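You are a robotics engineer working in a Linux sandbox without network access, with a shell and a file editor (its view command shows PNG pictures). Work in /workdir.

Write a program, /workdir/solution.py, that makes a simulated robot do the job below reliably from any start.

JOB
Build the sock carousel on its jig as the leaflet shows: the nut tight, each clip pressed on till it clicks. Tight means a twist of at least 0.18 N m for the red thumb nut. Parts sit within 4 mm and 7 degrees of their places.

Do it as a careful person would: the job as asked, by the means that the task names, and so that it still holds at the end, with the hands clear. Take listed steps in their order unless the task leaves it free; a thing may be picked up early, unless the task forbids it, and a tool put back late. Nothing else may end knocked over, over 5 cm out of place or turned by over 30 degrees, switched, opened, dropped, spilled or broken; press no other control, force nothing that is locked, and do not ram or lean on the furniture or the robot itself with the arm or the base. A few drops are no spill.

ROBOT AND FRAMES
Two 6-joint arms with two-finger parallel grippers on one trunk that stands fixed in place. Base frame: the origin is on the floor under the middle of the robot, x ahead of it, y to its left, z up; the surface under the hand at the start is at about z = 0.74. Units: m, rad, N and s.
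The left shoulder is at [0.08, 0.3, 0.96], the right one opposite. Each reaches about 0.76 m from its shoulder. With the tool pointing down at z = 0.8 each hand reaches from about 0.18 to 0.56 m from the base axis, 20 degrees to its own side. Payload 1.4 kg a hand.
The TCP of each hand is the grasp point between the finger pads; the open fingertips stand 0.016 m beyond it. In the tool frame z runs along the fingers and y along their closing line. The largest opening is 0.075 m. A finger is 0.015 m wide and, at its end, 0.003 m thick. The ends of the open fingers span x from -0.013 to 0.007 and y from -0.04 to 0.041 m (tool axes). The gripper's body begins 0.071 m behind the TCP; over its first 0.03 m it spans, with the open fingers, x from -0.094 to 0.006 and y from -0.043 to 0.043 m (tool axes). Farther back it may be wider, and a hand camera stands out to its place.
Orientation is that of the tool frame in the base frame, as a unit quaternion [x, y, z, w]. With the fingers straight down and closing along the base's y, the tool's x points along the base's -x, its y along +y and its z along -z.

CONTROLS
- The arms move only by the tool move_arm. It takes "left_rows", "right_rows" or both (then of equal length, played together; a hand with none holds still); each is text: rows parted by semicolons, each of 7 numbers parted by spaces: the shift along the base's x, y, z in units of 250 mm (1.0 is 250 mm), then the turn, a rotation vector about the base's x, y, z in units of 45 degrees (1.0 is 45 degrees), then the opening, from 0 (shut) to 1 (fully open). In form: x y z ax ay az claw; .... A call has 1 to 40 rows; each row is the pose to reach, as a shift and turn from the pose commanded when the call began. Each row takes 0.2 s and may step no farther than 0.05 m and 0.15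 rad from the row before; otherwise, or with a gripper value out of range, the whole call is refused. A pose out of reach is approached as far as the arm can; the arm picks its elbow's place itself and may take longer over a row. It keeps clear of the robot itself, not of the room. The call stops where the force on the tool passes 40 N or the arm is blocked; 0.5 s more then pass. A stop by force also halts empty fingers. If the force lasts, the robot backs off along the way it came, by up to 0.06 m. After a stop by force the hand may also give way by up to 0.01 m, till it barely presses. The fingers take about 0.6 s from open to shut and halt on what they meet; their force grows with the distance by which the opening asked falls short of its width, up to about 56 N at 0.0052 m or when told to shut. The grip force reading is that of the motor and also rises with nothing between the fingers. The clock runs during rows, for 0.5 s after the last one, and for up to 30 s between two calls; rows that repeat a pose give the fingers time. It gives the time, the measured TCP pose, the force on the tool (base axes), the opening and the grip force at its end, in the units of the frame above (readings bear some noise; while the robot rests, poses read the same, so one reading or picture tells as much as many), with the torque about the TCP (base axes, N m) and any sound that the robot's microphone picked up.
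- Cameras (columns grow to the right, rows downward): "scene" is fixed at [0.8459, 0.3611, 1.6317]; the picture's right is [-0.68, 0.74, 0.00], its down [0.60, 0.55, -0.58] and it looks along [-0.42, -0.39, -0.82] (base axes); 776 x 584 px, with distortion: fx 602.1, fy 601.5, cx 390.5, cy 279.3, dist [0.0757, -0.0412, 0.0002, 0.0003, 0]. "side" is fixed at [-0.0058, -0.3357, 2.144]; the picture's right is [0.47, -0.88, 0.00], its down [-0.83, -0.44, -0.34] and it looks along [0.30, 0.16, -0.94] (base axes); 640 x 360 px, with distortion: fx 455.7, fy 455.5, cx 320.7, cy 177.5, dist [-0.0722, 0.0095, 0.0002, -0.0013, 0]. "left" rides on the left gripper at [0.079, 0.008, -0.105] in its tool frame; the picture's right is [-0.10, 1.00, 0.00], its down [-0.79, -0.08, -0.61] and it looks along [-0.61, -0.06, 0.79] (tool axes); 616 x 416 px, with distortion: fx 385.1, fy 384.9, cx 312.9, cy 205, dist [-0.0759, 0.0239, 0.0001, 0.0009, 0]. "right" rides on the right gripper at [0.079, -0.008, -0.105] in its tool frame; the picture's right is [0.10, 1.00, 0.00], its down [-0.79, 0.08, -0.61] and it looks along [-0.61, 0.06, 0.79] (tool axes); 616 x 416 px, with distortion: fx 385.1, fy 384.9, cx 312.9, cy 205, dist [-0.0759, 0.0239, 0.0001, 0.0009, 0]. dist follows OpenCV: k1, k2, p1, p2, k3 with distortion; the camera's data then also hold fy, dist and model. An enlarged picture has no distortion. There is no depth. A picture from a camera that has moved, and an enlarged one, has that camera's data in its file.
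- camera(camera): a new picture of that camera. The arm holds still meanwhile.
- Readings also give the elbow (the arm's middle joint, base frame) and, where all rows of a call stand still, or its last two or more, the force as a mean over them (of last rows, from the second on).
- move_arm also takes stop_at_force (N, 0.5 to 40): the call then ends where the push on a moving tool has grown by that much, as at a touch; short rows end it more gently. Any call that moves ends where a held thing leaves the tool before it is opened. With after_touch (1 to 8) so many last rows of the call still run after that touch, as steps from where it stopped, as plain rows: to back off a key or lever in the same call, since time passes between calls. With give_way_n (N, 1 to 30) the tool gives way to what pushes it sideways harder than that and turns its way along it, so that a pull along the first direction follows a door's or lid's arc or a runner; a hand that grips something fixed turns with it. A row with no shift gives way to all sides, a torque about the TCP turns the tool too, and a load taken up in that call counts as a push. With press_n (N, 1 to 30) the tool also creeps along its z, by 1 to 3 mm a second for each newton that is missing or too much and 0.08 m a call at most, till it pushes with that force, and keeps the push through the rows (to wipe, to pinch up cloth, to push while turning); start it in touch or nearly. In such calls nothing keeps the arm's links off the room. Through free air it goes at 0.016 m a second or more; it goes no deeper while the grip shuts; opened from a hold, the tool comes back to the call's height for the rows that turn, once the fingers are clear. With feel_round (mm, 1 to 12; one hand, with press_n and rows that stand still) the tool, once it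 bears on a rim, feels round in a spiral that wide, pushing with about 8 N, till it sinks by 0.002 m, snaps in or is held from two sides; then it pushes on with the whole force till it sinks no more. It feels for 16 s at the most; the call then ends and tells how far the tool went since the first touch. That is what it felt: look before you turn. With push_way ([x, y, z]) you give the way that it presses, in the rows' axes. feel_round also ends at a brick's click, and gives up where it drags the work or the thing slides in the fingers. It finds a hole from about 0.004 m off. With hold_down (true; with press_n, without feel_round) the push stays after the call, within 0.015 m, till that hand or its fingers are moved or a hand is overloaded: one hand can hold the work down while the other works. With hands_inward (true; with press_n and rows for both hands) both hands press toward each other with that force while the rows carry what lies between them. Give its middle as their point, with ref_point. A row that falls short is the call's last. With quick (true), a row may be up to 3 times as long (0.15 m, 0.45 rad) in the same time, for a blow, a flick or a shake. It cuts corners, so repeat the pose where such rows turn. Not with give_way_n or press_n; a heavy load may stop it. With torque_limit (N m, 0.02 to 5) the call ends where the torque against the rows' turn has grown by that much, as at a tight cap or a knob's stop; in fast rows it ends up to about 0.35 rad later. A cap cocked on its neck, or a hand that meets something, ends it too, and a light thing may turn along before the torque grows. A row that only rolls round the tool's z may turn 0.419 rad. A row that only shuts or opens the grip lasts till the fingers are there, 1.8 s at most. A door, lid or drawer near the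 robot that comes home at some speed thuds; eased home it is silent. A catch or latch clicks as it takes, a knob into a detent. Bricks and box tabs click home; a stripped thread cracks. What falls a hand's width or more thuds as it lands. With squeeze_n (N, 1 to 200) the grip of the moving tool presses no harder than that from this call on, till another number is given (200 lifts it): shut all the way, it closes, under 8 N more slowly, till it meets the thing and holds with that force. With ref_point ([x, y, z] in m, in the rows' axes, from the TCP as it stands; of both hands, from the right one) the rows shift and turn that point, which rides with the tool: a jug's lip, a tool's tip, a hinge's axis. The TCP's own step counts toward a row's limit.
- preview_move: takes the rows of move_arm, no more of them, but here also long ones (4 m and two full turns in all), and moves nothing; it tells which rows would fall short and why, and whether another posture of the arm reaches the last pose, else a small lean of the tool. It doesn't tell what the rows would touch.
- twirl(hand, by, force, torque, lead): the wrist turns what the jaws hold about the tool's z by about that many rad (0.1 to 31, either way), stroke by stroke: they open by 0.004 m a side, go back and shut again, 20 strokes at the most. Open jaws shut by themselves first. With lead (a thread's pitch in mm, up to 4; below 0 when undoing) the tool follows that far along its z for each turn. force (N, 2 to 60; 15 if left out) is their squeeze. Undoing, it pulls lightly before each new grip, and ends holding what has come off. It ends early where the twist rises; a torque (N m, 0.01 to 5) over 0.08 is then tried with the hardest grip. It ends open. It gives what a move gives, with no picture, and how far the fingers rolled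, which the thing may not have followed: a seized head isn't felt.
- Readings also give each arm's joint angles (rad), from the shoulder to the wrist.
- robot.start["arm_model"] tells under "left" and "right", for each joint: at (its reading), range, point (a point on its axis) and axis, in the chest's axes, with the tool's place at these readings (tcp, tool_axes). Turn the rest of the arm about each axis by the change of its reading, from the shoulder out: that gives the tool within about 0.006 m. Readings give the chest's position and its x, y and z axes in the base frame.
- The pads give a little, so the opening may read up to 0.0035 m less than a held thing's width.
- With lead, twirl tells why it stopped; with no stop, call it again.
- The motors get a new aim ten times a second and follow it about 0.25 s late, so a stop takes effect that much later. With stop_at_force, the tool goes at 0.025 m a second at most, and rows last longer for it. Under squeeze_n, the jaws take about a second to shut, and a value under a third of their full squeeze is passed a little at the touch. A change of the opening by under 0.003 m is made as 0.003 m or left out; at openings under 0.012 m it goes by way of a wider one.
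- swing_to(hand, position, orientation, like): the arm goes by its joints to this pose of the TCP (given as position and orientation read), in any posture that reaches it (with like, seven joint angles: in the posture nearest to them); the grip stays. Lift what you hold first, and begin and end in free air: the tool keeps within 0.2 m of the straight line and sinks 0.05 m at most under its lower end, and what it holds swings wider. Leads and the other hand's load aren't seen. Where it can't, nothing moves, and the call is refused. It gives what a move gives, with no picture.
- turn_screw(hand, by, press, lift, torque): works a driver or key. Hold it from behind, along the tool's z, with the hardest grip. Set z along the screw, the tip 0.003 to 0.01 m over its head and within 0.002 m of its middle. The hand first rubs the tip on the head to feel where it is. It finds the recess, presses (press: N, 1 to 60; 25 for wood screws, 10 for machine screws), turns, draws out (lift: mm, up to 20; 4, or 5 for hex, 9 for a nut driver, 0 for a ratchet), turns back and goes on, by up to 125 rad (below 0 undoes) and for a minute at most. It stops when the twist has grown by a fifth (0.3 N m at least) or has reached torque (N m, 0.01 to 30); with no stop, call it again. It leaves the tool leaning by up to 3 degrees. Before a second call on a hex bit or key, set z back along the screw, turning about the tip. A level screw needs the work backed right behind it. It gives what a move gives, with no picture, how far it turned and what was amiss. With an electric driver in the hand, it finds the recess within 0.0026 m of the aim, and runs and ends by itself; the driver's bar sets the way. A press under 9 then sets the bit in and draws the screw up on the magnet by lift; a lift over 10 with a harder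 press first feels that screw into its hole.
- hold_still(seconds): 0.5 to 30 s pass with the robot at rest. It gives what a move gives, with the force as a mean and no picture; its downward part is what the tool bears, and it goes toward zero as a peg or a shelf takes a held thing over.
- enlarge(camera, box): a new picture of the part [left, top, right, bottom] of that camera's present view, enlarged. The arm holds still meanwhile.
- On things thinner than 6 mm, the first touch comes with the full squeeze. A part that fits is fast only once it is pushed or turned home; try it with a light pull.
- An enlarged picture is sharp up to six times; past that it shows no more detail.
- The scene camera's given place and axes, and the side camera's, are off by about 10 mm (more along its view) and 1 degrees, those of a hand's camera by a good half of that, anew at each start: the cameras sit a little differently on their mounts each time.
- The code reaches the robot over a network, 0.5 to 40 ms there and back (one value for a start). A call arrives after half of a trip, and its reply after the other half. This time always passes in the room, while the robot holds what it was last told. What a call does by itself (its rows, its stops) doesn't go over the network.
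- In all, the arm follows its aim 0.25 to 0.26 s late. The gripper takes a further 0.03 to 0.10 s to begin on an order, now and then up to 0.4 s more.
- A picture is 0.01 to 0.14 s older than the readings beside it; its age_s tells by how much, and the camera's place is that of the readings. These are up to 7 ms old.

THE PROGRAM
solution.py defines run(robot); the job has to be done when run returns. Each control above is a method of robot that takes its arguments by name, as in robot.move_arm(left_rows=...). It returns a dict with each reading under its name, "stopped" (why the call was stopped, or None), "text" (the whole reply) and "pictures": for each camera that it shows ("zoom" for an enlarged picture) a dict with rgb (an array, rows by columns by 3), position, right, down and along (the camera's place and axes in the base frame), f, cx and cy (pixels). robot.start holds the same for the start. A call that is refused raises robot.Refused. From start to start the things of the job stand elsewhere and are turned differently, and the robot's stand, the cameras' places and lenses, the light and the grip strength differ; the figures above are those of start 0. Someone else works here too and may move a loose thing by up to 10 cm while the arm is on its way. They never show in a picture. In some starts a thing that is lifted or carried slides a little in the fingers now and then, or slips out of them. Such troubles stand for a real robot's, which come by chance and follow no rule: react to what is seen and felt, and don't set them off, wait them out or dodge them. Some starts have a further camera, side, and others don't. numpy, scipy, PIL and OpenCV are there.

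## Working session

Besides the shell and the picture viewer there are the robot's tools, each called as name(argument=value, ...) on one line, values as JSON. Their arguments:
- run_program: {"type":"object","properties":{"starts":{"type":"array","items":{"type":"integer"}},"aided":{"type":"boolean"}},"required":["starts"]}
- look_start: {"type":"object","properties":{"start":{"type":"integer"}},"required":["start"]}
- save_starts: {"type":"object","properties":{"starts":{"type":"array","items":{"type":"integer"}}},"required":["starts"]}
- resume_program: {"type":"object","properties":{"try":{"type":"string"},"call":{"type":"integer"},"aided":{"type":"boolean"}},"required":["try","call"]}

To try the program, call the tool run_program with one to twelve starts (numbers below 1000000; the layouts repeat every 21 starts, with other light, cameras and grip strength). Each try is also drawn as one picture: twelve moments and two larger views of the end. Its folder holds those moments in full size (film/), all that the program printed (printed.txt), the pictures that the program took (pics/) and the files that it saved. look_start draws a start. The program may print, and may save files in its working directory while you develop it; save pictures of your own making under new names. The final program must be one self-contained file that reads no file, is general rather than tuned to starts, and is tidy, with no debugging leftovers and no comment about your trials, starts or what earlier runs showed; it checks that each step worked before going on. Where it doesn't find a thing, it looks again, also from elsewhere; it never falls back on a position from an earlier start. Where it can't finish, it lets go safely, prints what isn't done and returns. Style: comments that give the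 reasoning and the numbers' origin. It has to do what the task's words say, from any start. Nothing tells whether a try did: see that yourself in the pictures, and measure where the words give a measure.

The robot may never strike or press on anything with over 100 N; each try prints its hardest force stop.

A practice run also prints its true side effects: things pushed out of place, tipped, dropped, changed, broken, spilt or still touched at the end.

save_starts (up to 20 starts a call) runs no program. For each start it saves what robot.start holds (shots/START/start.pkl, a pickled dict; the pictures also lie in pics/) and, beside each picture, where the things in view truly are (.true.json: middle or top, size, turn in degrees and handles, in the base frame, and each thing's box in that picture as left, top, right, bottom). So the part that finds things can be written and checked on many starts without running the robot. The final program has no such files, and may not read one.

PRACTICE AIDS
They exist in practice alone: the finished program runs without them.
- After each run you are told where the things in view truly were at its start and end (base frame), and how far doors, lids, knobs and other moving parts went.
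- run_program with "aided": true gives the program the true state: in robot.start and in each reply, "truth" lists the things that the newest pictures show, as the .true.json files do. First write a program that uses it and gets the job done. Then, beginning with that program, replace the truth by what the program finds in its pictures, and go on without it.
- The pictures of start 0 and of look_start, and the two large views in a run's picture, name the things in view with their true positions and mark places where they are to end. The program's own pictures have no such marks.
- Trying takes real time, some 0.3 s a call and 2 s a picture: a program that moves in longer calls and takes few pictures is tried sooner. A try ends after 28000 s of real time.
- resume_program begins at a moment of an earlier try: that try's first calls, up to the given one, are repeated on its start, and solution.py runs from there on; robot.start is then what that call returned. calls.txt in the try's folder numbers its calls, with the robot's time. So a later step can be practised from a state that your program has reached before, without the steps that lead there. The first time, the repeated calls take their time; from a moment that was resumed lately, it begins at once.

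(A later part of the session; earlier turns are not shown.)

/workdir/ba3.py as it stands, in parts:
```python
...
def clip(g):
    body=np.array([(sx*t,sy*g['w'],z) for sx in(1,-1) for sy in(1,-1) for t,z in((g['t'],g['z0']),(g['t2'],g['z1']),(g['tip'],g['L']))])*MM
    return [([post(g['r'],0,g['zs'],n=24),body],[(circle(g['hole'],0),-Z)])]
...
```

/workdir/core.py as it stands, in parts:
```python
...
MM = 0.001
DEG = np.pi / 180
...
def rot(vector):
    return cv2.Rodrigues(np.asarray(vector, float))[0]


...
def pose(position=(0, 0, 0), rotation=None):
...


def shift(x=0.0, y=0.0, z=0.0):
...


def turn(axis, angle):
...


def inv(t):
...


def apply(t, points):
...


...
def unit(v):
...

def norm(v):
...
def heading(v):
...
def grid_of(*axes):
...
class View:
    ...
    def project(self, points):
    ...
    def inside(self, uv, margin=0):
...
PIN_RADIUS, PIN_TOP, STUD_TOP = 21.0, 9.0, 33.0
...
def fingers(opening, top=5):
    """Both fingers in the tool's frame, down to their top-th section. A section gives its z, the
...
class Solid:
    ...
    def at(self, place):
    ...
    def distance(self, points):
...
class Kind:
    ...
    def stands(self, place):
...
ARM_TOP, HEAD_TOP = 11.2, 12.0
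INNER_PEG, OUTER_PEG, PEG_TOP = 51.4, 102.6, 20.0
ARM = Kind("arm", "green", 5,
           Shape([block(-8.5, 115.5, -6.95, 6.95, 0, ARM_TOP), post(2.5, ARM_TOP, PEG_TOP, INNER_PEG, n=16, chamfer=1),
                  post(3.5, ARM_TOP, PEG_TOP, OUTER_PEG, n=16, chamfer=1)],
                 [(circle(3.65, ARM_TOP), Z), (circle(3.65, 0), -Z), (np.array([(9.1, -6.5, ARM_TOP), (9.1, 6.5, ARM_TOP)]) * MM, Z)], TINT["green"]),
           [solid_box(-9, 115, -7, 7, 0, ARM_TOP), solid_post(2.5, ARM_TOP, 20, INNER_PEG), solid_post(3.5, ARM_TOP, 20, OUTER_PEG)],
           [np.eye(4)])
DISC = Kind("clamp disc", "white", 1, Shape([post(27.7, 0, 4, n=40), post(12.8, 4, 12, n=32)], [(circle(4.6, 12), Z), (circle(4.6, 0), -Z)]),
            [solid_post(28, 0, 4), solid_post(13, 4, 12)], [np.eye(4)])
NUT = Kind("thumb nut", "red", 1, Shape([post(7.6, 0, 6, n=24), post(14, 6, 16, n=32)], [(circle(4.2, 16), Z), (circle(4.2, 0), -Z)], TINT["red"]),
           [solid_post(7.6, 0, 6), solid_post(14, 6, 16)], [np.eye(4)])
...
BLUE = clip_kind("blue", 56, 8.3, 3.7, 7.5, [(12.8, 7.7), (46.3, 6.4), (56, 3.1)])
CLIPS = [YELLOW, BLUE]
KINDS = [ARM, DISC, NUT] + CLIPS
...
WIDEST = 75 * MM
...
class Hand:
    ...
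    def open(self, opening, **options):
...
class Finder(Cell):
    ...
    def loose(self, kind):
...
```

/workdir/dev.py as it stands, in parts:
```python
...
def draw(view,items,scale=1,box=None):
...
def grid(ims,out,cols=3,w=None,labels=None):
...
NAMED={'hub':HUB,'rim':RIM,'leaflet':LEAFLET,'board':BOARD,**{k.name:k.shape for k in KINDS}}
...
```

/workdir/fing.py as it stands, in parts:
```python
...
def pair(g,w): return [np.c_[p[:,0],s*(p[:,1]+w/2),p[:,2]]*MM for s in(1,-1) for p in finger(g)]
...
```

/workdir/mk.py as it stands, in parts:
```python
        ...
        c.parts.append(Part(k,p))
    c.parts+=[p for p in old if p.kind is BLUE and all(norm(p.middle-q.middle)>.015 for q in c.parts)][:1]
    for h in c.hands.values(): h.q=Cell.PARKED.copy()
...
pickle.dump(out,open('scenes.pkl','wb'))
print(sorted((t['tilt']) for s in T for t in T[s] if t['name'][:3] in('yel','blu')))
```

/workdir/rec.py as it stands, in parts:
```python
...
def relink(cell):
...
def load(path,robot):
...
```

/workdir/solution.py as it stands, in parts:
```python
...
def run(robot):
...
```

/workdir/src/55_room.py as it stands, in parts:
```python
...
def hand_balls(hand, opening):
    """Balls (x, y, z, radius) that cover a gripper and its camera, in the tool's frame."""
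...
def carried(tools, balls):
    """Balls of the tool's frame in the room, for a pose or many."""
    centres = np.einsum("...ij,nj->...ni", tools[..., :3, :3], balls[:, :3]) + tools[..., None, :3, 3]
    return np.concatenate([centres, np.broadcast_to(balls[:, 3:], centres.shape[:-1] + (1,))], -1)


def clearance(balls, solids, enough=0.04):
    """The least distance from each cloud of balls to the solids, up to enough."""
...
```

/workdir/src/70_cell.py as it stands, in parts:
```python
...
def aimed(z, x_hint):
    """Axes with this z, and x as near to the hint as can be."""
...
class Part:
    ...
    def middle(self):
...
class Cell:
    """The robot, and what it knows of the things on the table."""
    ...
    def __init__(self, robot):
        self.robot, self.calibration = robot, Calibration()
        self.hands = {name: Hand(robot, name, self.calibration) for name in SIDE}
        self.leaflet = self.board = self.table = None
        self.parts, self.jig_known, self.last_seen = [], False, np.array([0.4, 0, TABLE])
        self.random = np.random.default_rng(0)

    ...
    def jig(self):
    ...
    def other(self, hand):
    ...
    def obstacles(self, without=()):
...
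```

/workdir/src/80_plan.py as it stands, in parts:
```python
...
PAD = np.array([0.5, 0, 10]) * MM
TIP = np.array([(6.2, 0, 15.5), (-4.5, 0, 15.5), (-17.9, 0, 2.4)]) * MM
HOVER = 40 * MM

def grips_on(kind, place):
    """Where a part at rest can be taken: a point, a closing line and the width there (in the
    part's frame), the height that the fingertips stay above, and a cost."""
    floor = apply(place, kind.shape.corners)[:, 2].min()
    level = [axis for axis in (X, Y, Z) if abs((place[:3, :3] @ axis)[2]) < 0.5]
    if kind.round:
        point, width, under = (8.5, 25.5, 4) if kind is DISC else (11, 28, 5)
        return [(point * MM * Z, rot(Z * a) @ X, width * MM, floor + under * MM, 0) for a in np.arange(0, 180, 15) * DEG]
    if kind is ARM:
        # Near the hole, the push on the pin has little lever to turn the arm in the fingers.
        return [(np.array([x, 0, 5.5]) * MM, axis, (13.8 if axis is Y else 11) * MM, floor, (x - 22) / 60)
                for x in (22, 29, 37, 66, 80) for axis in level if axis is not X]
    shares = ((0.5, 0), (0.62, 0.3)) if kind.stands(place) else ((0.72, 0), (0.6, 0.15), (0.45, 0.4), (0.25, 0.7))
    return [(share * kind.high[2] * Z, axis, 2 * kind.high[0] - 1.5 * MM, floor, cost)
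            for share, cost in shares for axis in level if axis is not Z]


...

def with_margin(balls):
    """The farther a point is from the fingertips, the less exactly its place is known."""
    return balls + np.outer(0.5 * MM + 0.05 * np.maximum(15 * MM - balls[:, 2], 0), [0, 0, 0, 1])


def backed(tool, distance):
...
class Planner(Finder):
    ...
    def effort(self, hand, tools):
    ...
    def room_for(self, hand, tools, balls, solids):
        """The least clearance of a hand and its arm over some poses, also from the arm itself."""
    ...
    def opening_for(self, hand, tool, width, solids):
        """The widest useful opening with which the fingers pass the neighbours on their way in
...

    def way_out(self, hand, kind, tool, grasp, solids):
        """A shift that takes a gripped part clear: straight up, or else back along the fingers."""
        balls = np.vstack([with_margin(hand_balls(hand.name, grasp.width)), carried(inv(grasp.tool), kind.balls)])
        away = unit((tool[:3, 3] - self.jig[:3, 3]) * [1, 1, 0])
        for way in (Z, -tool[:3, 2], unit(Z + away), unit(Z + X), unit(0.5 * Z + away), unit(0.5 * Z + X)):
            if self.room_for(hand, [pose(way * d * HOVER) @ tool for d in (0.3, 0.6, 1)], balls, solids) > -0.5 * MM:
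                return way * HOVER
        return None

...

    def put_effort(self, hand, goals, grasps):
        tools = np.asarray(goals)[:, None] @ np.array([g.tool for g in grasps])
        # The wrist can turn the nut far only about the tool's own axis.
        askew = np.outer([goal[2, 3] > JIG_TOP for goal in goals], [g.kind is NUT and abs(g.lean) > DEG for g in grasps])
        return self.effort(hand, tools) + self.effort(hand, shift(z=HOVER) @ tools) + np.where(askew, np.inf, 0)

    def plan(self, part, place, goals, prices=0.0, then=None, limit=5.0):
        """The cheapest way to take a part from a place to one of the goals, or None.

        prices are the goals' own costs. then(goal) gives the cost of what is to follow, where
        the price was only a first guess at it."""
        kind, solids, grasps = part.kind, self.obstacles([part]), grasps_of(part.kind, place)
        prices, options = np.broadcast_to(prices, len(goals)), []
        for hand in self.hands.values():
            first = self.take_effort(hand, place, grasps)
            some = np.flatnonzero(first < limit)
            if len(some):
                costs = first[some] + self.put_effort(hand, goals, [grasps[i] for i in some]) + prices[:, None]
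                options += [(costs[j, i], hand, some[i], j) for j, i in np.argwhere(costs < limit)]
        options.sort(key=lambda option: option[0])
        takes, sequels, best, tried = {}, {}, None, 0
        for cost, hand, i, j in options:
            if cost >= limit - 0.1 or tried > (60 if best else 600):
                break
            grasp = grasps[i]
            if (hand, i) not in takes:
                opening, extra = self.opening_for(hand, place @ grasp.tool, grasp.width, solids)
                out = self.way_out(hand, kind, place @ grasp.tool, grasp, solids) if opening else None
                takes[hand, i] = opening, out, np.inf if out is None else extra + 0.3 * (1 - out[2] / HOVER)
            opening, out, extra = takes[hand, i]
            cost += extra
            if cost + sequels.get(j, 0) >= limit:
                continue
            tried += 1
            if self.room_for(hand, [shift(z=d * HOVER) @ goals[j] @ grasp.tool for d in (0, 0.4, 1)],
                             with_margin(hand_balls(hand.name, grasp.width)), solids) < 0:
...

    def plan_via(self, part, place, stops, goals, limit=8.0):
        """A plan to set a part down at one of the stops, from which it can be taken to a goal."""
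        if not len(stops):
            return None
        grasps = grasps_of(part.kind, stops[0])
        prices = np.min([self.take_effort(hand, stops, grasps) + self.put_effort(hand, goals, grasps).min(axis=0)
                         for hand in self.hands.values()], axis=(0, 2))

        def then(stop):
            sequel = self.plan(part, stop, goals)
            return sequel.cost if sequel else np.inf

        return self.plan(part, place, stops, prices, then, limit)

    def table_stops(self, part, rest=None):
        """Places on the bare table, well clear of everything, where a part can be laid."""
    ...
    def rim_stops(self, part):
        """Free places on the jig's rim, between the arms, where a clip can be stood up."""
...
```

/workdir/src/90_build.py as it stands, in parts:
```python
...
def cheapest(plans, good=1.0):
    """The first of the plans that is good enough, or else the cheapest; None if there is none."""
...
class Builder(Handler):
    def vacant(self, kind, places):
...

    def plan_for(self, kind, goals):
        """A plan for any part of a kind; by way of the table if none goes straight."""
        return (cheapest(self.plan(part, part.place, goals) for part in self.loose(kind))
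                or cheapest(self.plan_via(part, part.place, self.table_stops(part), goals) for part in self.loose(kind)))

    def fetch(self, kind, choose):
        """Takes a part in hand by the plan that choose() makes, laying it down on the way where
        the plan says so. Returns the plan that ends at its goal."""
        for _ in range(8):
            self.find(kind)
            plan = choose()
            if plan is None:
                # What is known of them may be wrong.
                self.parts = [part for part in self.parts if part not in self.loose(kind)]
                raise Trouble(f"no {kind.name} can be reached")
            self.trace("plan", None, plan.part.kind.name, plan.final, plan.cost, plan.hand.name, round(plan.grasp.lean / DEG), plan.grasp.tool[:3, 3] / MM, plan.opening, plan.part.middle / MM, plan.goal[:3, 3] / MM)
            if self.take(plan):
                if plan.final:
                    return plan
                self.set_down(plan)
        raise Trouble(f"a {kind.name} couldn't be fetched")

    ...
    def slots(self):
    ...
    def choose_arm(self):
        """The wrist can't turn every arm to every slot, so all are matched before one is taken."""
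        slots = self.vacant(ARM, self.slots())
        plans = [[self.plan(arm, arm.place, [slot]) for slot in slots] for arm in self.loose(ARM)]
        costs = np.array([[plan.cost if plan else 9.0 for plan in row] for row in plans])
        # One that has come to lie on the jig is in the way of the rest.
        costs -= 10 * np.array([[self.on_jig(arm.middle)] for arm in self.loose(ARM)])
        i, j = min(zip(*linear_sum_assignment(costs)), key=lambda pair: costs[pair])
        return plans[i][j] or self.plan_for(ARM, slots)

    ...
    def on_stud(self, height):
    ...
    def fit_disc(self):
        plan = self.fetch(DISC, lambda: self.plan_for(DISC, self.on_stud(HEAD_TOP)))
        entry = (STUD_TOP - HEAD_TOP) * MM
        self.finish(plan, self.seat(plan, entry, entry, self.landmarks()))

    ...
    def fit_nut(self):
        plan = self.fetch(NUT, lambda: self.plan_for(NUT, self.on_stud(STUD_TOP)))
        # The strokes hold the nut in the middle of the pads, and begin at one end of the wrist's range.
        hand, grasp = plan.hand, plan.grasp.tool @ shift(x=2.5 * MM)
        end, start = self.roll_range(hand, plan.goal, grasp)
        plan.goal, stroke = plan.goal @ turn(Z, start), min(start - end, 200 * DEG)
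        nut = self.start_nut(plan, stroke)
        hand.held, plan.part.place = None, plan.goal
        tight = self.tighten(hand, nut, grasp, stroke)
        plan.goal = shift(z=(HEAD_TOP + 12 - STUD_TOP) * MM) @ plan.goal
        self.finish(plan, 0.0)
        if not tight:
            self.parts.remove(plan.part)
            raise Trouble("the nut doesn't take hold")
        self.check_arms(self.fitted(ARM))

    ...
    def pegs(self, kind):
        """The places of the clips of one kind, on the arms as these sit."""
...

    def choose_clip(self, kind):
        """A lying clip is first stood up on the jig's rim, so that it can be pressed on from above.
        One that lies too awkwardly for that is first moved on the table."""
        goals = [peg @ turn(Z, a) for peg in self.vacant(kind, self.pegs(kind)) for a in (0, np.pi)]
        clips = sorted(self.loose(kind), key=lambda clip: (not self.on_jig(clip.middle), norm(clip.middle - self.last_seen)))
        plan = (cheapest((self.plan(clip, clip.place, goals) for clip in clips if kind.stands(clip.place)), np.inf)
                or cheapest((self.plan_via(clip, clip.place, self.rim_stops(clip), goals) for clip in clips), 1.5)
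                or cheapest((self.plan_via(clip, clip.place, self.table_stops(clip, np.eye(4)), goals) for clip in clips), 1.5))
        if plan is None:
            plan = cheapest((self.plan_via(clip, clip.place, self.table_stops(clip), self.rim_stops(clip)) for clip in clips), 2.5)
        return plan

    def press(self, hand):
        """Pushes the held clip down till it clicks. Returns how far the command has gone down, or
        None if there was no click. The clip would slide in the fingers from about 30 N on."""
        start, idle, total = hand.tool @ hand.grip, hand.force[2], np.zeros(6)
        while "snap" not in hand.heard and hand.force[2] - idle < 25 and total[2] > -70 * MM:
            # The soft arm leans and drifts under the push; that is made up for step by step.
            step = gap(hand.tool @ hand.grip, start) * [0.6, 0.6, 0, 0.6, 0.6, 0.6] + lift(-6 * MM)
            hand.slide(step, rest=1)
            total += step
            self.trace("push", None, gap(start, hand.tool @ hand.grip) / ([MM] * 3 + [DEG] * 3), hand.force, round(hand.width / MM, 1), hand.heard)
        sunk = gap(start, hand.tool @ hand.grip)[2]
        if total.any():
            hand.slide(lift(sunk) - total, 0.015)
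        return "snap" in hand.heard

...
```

View /workdir/v/a.png

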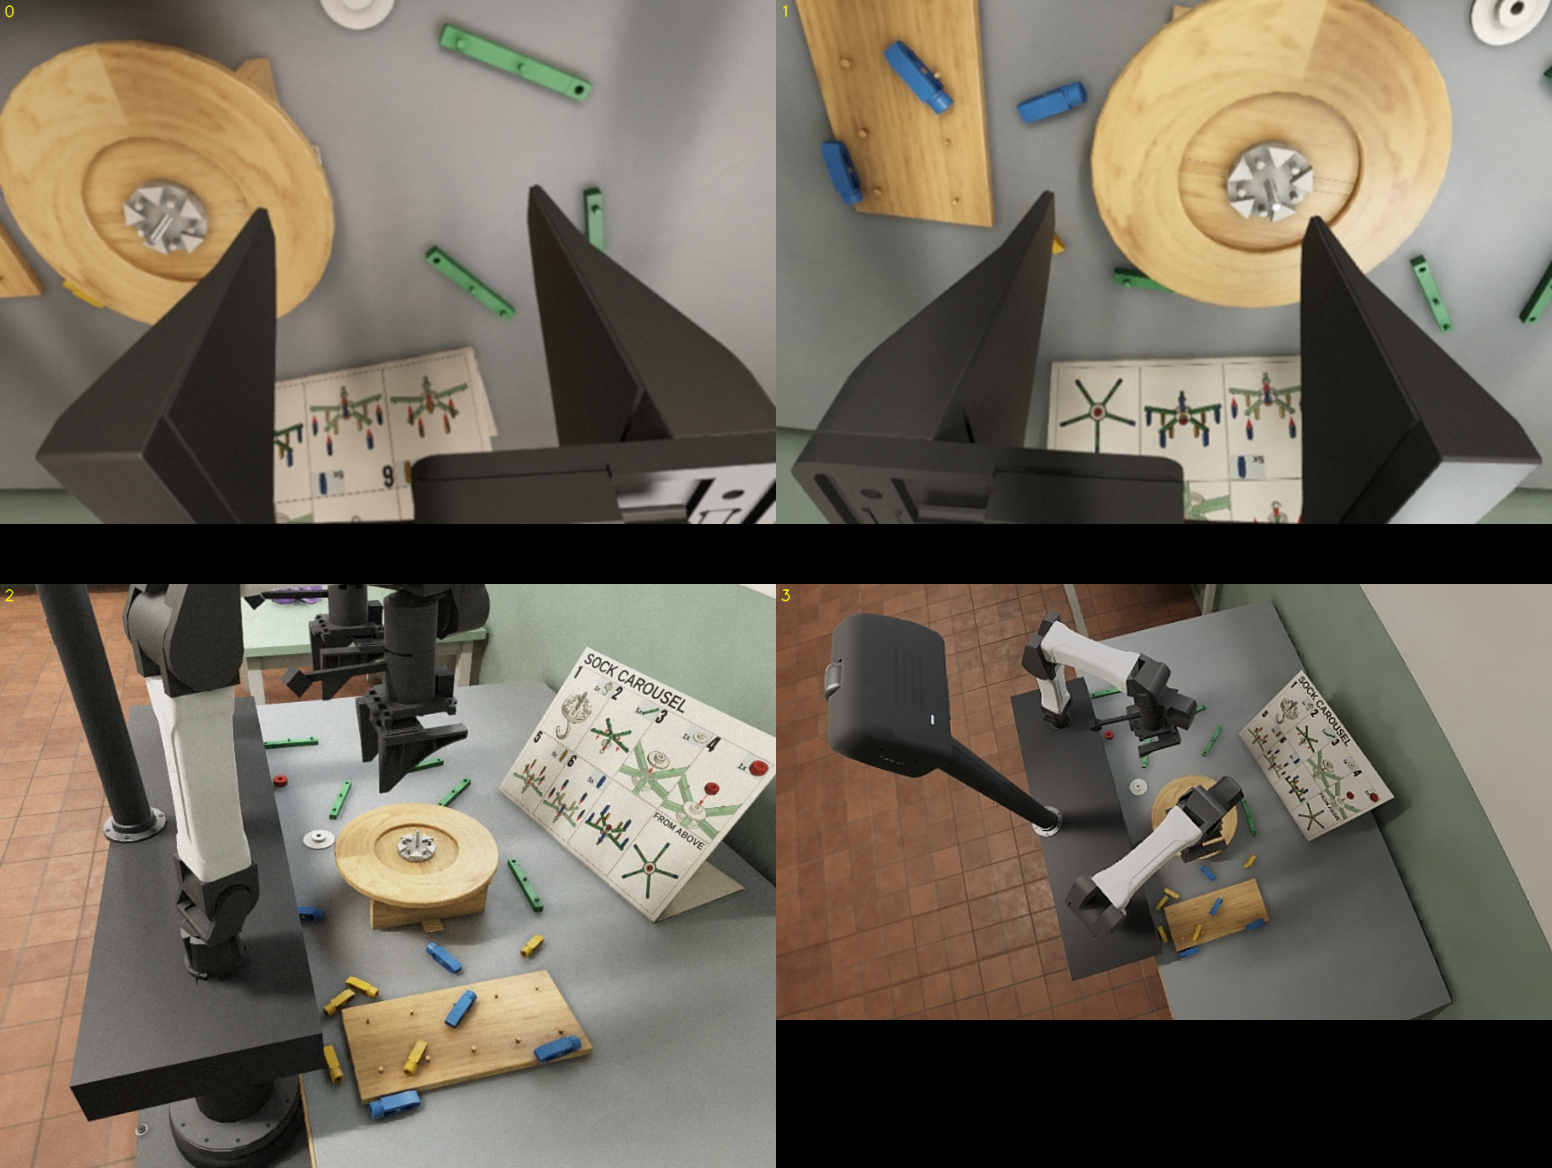

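```bash
cd /workdir; python - <<'E'
import re
p='src/80_plan.py';s=open(p).read()
a=s.index('def grips_on(');b=s.index('def with_margin(')
s=s[:a]+'''def lowest_tip(tool, opening):
    return apply(tool, TIP)[:, 2].min() - abs(tool[2, 1]) * (opening / 2 + 3 * MM)


def grips_on(kind, place, rough):
    """Where a part at rest can be taken: a point, a closing line and the width there (in the
    part's frame), the height that the fingertips stay above, a cost, and by how many degrees
    the closing line may be swivelled and tilted off that line. Rough grips are good enough to
    carry a part, but not to fit it."""
    floor = apply(place, kind.shape.corners)[:, 2].min()
    level = [axis for axis in (X, Y, Z) if abs((place[:3, :3] @ axis)[2]) < 0.5]
    round_about = [rot(Z * a) @ X for a in np.arange(0, 180, 15) * DEG]
    # A tilt has to leave the upper fingertip 2.5 mm under the part's top when the lower one is on the floor.
    swivel, tilt = (45, 24) if rough else (0, 0)
    if kind.round:
        point, width, under, tilt = (8.5, 25.5, 4, tilt / 2) if kind is DISC else (11, 28, 3 if rough else 5, tilt * 2 / 3)
        return [(point * MM * Z, axis, width * MM, floor + under * MM, 0, 0, tilt) for axis in round_about]
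    if kind is ARM:
        # Near the hole, the push on the pin has little lever to turn the arm in the fingers.
        spots = [(x, abs(x - 53) / 120) for x in (0, 22, 37, 66, 85, 110)] if rough else [(x, (x - 22) / 60) for x in (22, 29, 37, 66, 80)]
        return ([(np.array([x, 0, 5.5]) * MM, axis, (13.8 if axis is Y else 11) * MM, floor, cost, swivel, tilt)
                 for x, cost in spots for axis in level if axis is not X]
                + [(np.array([INNER_PEG, 0, 16]) * MM, axis, 5 * MM, floor + ARM_TOP * MM, 0.6, 0, 0) for axis in round_about if rough])
    if kind.stands(place):
        shares, tilt = ((0.5, 0), (0.62, 0.3)), 0
    else:
        shares = ((0.5, 0), (0.72, 0.1), (0.3, 0.1), (0.11, 0.3)) if rough else ((0.72, 0), (0.6, 0.15), (0.45, 0.4), (0.25, 0.7))
    return [(share * kind.high[2] * Z, axis, 2 * kind.high[0] - 1.5 * MM, floor, cost, swivel, tilt)
            for share, cost in shares for axis in level if axis is not Z] + [(kind.middle, Z, kind.high[2], floor, 0.4, 0, 0)] * (rough and level[-1] is Z)


def grasps_of(kind, place, rough=False):
    """Grasps on a part, leaning about the closing line by any angle that may be of use. In the
    part's frame, tool is the hand's pose once the part is held, and before its pose as the fingers
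    close; they differ where the fingers come askew and square the part between them."""
    grasps, back = [], inv(place)
    for point, axis, width, floor, cost, most_swivel, most_tilt in grips_on(kind, place, rough):
        centre = apply(place, point)
        for way in (1, -1):
            line = way * place[:3, :3] @ axis
            upright, along = aimed(-Z + (Z @ line) * line, np.cross(line, -Z)), unit(np.cross(line, Z))
            for swivel, tilt in grid_of(*(np.unique(np.linspace(-most, most, 7)) * DEG for most in (most_swivel, most_tilt))):
                askew = pose(centre) @ turn(Z, swivel) @ turn(along, tilt) @ pose(-centre)
                # Coming askew, a 15 mm wide finger has to pass a corner of the part.
                span = (width + 15 * MM * abs(np.sin(swivel))) / np.cos(swivel) + 9 * MM * abs(np.sin(tilt))
                up = askew[:3, :3] @ Z
                for lean in np.arange(-48, 49, 6) * DEG:
                    axes = rot(line * lean) @ upright
                    tool = pose(centre - axes @ PAD, axes)
                    before = askew @ tool
                    tool[2, 3] += max(floor + 1.5 * MM - lowest_tip(tool, 0), 0)
                    before[:3, 3] += up / up[2] * max(floor + 1.5 * MM - lowest_tip(before, (span + 8 * MM) * bool(tilt)), 0)
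                    tool = back @ tool
                    # With the camera on the far side from an arm's hole, the fingers hide the pin.
                    blind = kind is ARM and tool[0, 0] > 0 and not rough
                    grasps.append(SimpleNamespace(kind=kind, tool=tool, before=back @ before, width=width, span=span, lean=lean,
                                                  swivel=swivel, tilt=tilt, floor=floor, squared=back @ askew @ place,
                                                  cost=cost + 0.3 * lean ** 2 + 0.6 * blind + 1.2 * swivel ** 2 + 8 * tilt ** 2))
    return grasps


'''+s[b:]
a=s.index('    def way_out(');b=s.index('    def put_effort(')
s=s[:a]+'''    def way_out(self, hand, tool, grasp, solids):
        """A shift that takes a gripped part clear: straight up, or else back along the fingers."""
        balls = np.vstack([with_margin(hand_balls(hand.name, grasp.width)), carried(inv(grasp.tool), grasp.kind.balls)])
        away = unit((tool[:3, 3] - self.jig[:3, 3]) * [1, 1, 0])
        for way in (Z, -tool[:3, 2], unit(Z + away), unit(Z + X), unit(0.5 * Z + away), unit(0.5 * Z + X)):
            if self.room_for(hand, [pose(way * d * HOVER) @ tool for d in (0.3, 0.6, 1)], balls, solids) > -0.5 * MM:
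                return way * HOVER
        return None

    def take_effort(self, hand, places, grasps):
        tools = np.asarray(places)[..., None, :, :] @ np.array([g.before for g in grasps])
        return self.effort(hand, tools) + self.effort(hand, backed(tools, HOVER)) + [g.cost for g in grasps]

    def rough_grasps(self, part):
        """The best few of the many rough grasps on a part for which a hand has room."""
        grasps, solids, chosen = grasps_of(part.kind, part.place, True), self.obstacles([part]), []
        # The part needs room to swing round, too; the first solids are the table and the robot.
        swung = part.place @ np.array([grasp.squared for grasp in grasps]) @ pose(part.kind.middle)
        balls = carried(pose(-part.kind.middle), part.kind.balls[::4])
        room = min(clearance(carried(part.place, part.kind.balls), solids[1:]), 0) - 2 * MM
        swings = clearance(carried(swung, balls), solids[1:]) > room
        for hand in self.hands.values():
            costs, found = np.where(swings, self.take_effort(hand, part.place, grasps), np.inf), []
            order = np.argsort(costs)[:np.isfinite(costs).sum()]
            shut, wide = (with_margin(hand_balls(hand.name, opening))[::3] for opening in (0, WIDEST))
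            for some in np.array_split(order, len(order) // 200 + 1) if len(order) else []:
                tools = part.place @ np.array([grasps[i].before for i in some])
                shares = np.array([(grasps[i].span + 5 * MM) / WIDEST for i in some])[:, None, None]
                free = clearance(carried(tools, shut + shares * (wide - shut)), solids, MM) > 0
                found += [grasps[i] for i, tool in zip(some[free], tools[free]) if self.opening_for(hand, tool, grasps[i].span, solids)[0]]
                if len(found) > 60:
                    break
            chosen += found
        return chosen

'''+s[b:]
s=s.replace('''    def plan(self, part, place, goals, prices=0.0, then=None, limit=5.0):''','''    def plan(self, part, place, goals, prices=0.0, then=None, limit=5.0, grasps=None):''')
s=s.replace('''        kind, solids, grasps = part.kind, self.obstacles([part]), grasps_of(part.kind, place)
''','''        solids, grasps = self.obstacles([part]), grasps or grasps_of(part.kind, place)
''')
s=s.replace('''                opening, extra = self.opening_for(hand, place @ grasp.tool, grasp.width, solids)
                out = self.way_out(hand, kind, place @ grasp.tool, grasp, solids) if opening else None''','''                opening, extra = self.opening_for(hand, place @ grasp.before, grasp.span, solids)
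                out = self.way_out(hand, place @ grasp.before, grasp, solids) if opening else None''')
s=s.replace('''    def plan_via(self, part, place, stops, goals, limit=8.0):
        """A plan to set a part down at one of the stops, from which it can be taken to a goal."""
        if not len(stops):
            return None
''','''    def plan_via(self, part, stops, goals, rough=False):
        """A plan to set a part down at one of the stops, from which it can be taken to a goal."""
        first = self.rough_grasps(part) if rough else grasps_of(part.kind, part.place)
        if not len(stops) or not len(goals) or not first:
            return None
''')
s=s.replace("return self.plan(part, place, stops, prices, then, limit)","return self.plan(part, part.place, stops, prices, then, 8.0, first)")
open(p,'w').write(s)
p='src/55_room.py';s=open(p).read()
s=s.replace('''np.einsum("...ij,nj->...ni", tools[..., :3, :3], balls[:, :3]) + tools[..., None, :3, 3]''','''balls[..., :3] @ np.swapaxes(tools[..., :3, :3], -1, -2) + tools[..., None, :3, 3]''').replace("np.broadcast_to(balls[:, 3:],","np.broadcast_to(balls[..., 3:],")
open(p,'w').write(s)
p='src/90_build.py';s=open(p).read()
a=s.index('    def plan_for(');b=s.index('    def fetch(')
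s=s[:a]+'''    def plan_aside(self, part, goals):
        """A plan to lay a part on the open table, from where it can be taken to one of the goals."""
        return cheapest((self.plan_via(part, self.table_stops(part), goals, rough) for rough in (False, True)), 2.0)

    def plan_for(self, part, goals):
        return self.plan(part, part.place, goals) or self.plan_aside(part, goals)

    def make_room(self, kind):
        """A plan to move a loose neighbour away from a part that can't be got at."""
        pairs = [(min(solid.distance(other.middle) for solid in part.solids()), other)
                 for part in self.loose(kind) for other in self.parts if other is not part and not other.fitted]
        near = [other for distance, other in sorted(pairs, key=lambda pair: pair[0]) if distance < 50 * MM]
        return cheapest((self.plan_aside(other, self.table_stops(other)[::5]) for other in near), np.inf)

'''+s[b:]
s=s.replace("            plan = choose()\n","            plan = choose() or self.make_room(kind)\n")
s=s.replace('''        return plans[i][j] or self.plan_for(ARM, slots)''','''        return plans[i][j] or cheapest((self.plan_for(arm, slots) for arm in self.loose(ARM)), np.inf)''')
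s=s.replace("self.plan_for(DISC, self.on_stud(HEAD_TOP))","self.plan_for(self.loose(DISC)[0], self.on_stud(HEAD_TOP))").replace("self.plan_for(NUT, self.on_stud(STUD_TOP))","self.plan_for(self.loose(NUT)[0], self.on_stud(STUD_TOP))")
a=s.index('    def choose_clip(');b=s.index('    def press(')
s=s[:a]+'''    def plan_clip(self, clip, goals):
        """A lying clip is first stood up on the jig's rim, so that it can be pressed on from above.
        One that lies too awkwardly for that is first moved on the table."""
        if clip.kind.stands(clip.place):
            return self.plan(clip, clip.place, goals) or self.plan_via(clip, self.rim_stops(clip), goals)
        plan = self.plan_via(clip, self.rim_stops(clip), goals)
        return plan if plan and plan.cost < 2 else cheapest([plan, self.plan_aside(clip, self.rim_stops(clip))], 0)

    def choose_clip(self, kind):
        """Clips near the jig go first, since each one that is fitted leaves less room there."""
        goals = [peg @ turn(Z, a) for peg in self.vacant(kind, self.pegs(kind)) for a in (0, np.pi)]
        clips = sorted(self.loose(kind), key=lambda clip: (not kind.stands(clip.place), clip is not self.last_laid, norm(clip.middle - self.jig[:3, 3])))
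        return cheapest((self.plan_clip(clip, goals) for clip in clips), 4.0)

'''+s[b:]
open(p,'w').write(s)
p='src/70_cell.py';s=open(p).read()
s=s.replace("self.leaflet = self.board = self.table = None","self.leaflet = self.board = self.table = self.last_laid = None")
open(p,'w').write(s)
E
python build.py
cat > sim.py <<'E'
# offline planning test on true layouts
from dev import *
import rec,sys,time
Cell.trace=lambda *a:None
def scene(s):
    c=rec.relink(pickle.load(open('/workdir/scenes.pkl','rb'))[s]);c.last_laid=None;return c
def desc(p):
    g=p.grasp;r=f"[{g.swivel/DEG:.0f},{g.tilt/DEG:.0f}]" if g.swivel or g.tilt else '[end]' if g.width>.04 else '[peg]' if g.width<.006 else ''
    return f"{p.hand.name[0]}{p.cost:.1f}{r}"+('' if p.final else '>')
def fit_all(c,kind):
    for p in c.loose(kind):
        p.place=c.vacant(ARM,c.slots())[0] if kind is ARM else c.vacant(kind,c.pegs(kind))[0] if kind in CLIPS else c.on_stud(12 if kind is DISC else 24)[0];p.fitted=True
def simulate(c,s):
    out=[];t0=time.time();bad=0
    for kind in KINDS:
        o=[];n=0
        while c.loose(kind) and n<22:
            n+=1
            plan=(c.choose_arm() if kind is ARM else c.choose_clip(kind) if kind in CLIPS else c.plan_for(c.loose(kind)[0],c.on_stud(HEAD_TOP if kind is DISC else STUD_TOP))) or c.make_room(kind)
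            if plan is None: break
            o.append(('' if plan.part.kind is kind else 'N')+desc(plan));plan.part.place=plan.goal;plan.part.fitted=plan.final;c.last_laid=plan.part
            if kind is NUT and plan.final: plan.part.place=shift(z=-.009)@plan.goal
        for p in c.loose(kind): o.append(f"FAIL({p.middle[0]:.3f},{p.middle[1]:.3f},{p.middle[2]:.3f} {heading(p.place[:3,:3]@kind.length)/DEG:.0f})");bad+=1
        fit_all(c,kind);out.append(kind.name[:1]+' '+' '.join(x for x in o if '[' in x or 'N' in x or 'F' in x or float(x[1:4])>1.2)+f' ({n})')
    print(s,f'bad {bad} {time.time()-t0:.0f}s',' | '.join(out),flush=True)
if __name__=='__main__':
    for s in map(int,sys.argv[1:]): simulate(scene(s),s)
E
python - <<'E'
import re
s=open('/workdir/mk.py').read()
s=s.replace("c.parts+=[p for p in old if p.kind is BLUE and all(norm(p.middle-q.middle)>.015 for q in c.parts)][:1]","c.parts+=[p for p in old if p.kind is BLUE and all(norm(p.middle-q.middle)>.021 for q in c.parts if q.kind is BLUE)][:1]").replace("print(sorted(","(sorted(")
open('/workdir/mk.py','w').write(s)
E
python mk.py
export OMP_NUM_THREADS=1; (python sim.py 0 1 2 3 4 5 6 7 8 9 > v/s0.txt 2>&1 & python sim.py 10 11 12 13 14 15 16 17 18 19 > v/s1.txt 2>&1; wait); cat v/s0.txt v/s1.txt
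```

```text
17 [0.465 0.    0.8  ]
19 [0.415 0.05  0.8  ]
0 bad 0 16s a l0.6[15,8]> (6) | c  (1) | t  (2) | y  (11) | b r0.5[-15,8]> (10)
1 bad 0 101s a l0.7[peg]> l0.9[15,0]> (7) | c  (1) | t  (1) | y l0.5[15,8]> r1.2[-15,-8]> r0.8[-30,-8]> (15) | b l0.3[15,0]> l1.1[0,-8]> l2.6[30,16]> (14)
2 bad 0 62s a  (6) | c  (1) | t  (2) | y r0.2[15,0]> r1.0[30,-16]> (12) | b r0.5[0,8]> (11)
3 bad 0 86s a l0.7[peg]> l2.3[15,-24]> (7) | c  (1) | t  (2) | y r1.1[end]> (14) | b r0.6[0,8]> r0.4[15,8]> (12)
4 bad 0 38s a l1.7[15,-8]> (6) | c  (1) | t  (2) | y  (13) | b l1.2[-30,8]> (15)
5 bad 0 23s a  (5) | c  (1) | t  (1) | y l1.5[end]> r0.3[-15,0]> (12) | b  (10)
6 bad 0 23s a  (5) | c  (1) | t  (2) | y r1.5> (10) | b r2.2[-30,24]> r0.1[-15,0]> r1.5> (12)
7 bad 0 8s a  (6) | c  (1) | t  (2) | y  (11) | b  (11)
8 bad 0 50s a r1.4 l1.2[15,0]> (6) | c  (1) | t  (1) | y r1.0[end]> (13) | b r1.5> (11)
9 bad 0 14s a  (5) | c  (1) | t  (1) | y r0.1[15,0]> (11) | b l1.3> (10)
10 bad 0 31s a  (5) | c  (1) | t  (1) | y  (11) | b r0.5[-15,8]> r1.0[-30,16]> (13)
11 bad 0 61s a l0.7[peg]> (6) | c  (1) | t  (1) | y  (12) | b r1.5> r1.3> (11)
12 bad 0 35s a  (5) | c  (1) | t  (1) | y  (12) | b l0.6[0,8]> r0.3[15,0]> (12)
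13 bad 1 59s a l1.3 l2.1 (5) | c  (1) | t  (1) | y Nr0.0> FAIL(0.497,-0.333,0.754 5) (11) | b r0.3[0,-8]> (11)
14 bad 0 16s a l0.7[15,8]> (6) | c l1.3[0,-8]> (2) | t  (2) | y r1.1[end]> (12) | b r0.8[-30,-8]> (11)
15 bad 1 25s a  (5) | c  (1) | t  (1) | y r0.6[0,16]> (13) | b r1.3[-15,-16]> FAIL(0.558,-0.127,0.747 146) (10)
16 bad 0 24s a r1.4 (5) | c  (1) | t  (1) | y r0.3[-15,0]> r0.4[0,8]> r0.3[15,8]> (13) | b  (11)
17 bad 1 36s a  (5) | c  (1) | t l1.6> r1.6 (2) | y  (13) | b FAIL(0.601,-0.258,0.755 3) (8)
18 bad 1 58s a  (5) | c  (1) | t  (2) | y r1.1[-15,8]> r2.3[0,-24]> (14) | b r1.5[45,16]> FAIL(0.180,-0.132,0.747 160) (10)
19 bad 0 12s a l1.4 (5) | c  (1) | t  (1) | y r0.8[30,8]> (12) | b  (8)
```

```bash
cd /workdir; cat > t.py <<'E'
from sim import *
for s,x,y in((13,.497,-.333),(17,.601,-.258),(15,.558,-.127)):
    c=scene(s);part=min(c.parts,key=lambda p:norm(p.middle[:2]-[x,y]));solids=c.obstacles([part])
    print(s,apply(inv(c.board),part.middle).round(3),part.place[2,:3].round(2),'low',apply(part.place,part.kind.shape.corners)[:,2].min(),'clear',clearance(carried(part.place,part.kind.balls),solids[1:]), [ (p.kind.name,p.middle.round(3)) for p in c.parts if p is not part and norm(p.middle-part.middle)<.07])
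    for rough in(False,True):
        G=grasps_of(part.kind,part.place) if not rough else c.rough_grasps(part)
        for h in c.hands.values():
            if not G: continue
            e=c.take_effort(h,part.place,G);ok=np.flatnonzero(np.isfinite(e));o=[i for i in ok if c.opening_for(h,part.place@G[i].before,G[i].span,solids)[0]]
            w=[i for i in o if c.way_out(h,part.place@G[i].before,G[i],solids) is not None]
            print('  ',rough,h.name,len(G),len(ok),len(o),len(w))
E
python t.py; python show.py 025_start15 seen 4 460
```

```text
13 [0.152 0.056 0.014] [-0.92  0.   -0.39] low 0.7426546320748888 clear 0.0007854438680432729 [('blue clip', array([ 0.448, -0.305,  0.748]))]
   False left 136 0 0 0
   False right 136 40 26 26
   True left 85 0 0 0
   True right 85 85 85 85
17 [0.156 0.031 0.015] [-0.94  0.   -0.34] low 0.7425103888624449 clear 0.0001339721792248949 []
   False left 136 0 0 0
   False right 136 26 17 17
   True left 102 0 0 0
   True right 102 102 102 102
15 [0.114 0.063 0.007] [-0.99 -0.06  0.09] low 0.7364060256619207 clear -0.005715962064460118 []
   False left 136 10 0 0
   False right 136 41 0 0
```

```bash
cd /workdir; python - <<'E'
from show import *
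ims=[]
for run,pt in(('025_start15',(.558,-.127,.75)),('025_start2',(.35,.26,.75)),('025_start6',(.4,-.12,.83)),('025_start4',(.607,.346,.75))):
    for n,tag,v,P,G in load(run):
        uv=v.project(np.array(pt))
        if tag=='seen' and v.inside(uv,30) and norm(v.pose[:3,3]-pt)<.62:
            b=np.r_[uv-[45,32],uv+[45,32]].clip(0);ims.append((f'{run[9:]} {n}',draw(v,[(NAMED[k],inv(v.pose)@p) for k,p in P if norm(p[:3,3]-pt)<.15],3,b)))
grid([i for _,i in ims],'v/a.png',6,None,[l for l,_ in ims])
E
```

```text
(no output)
```

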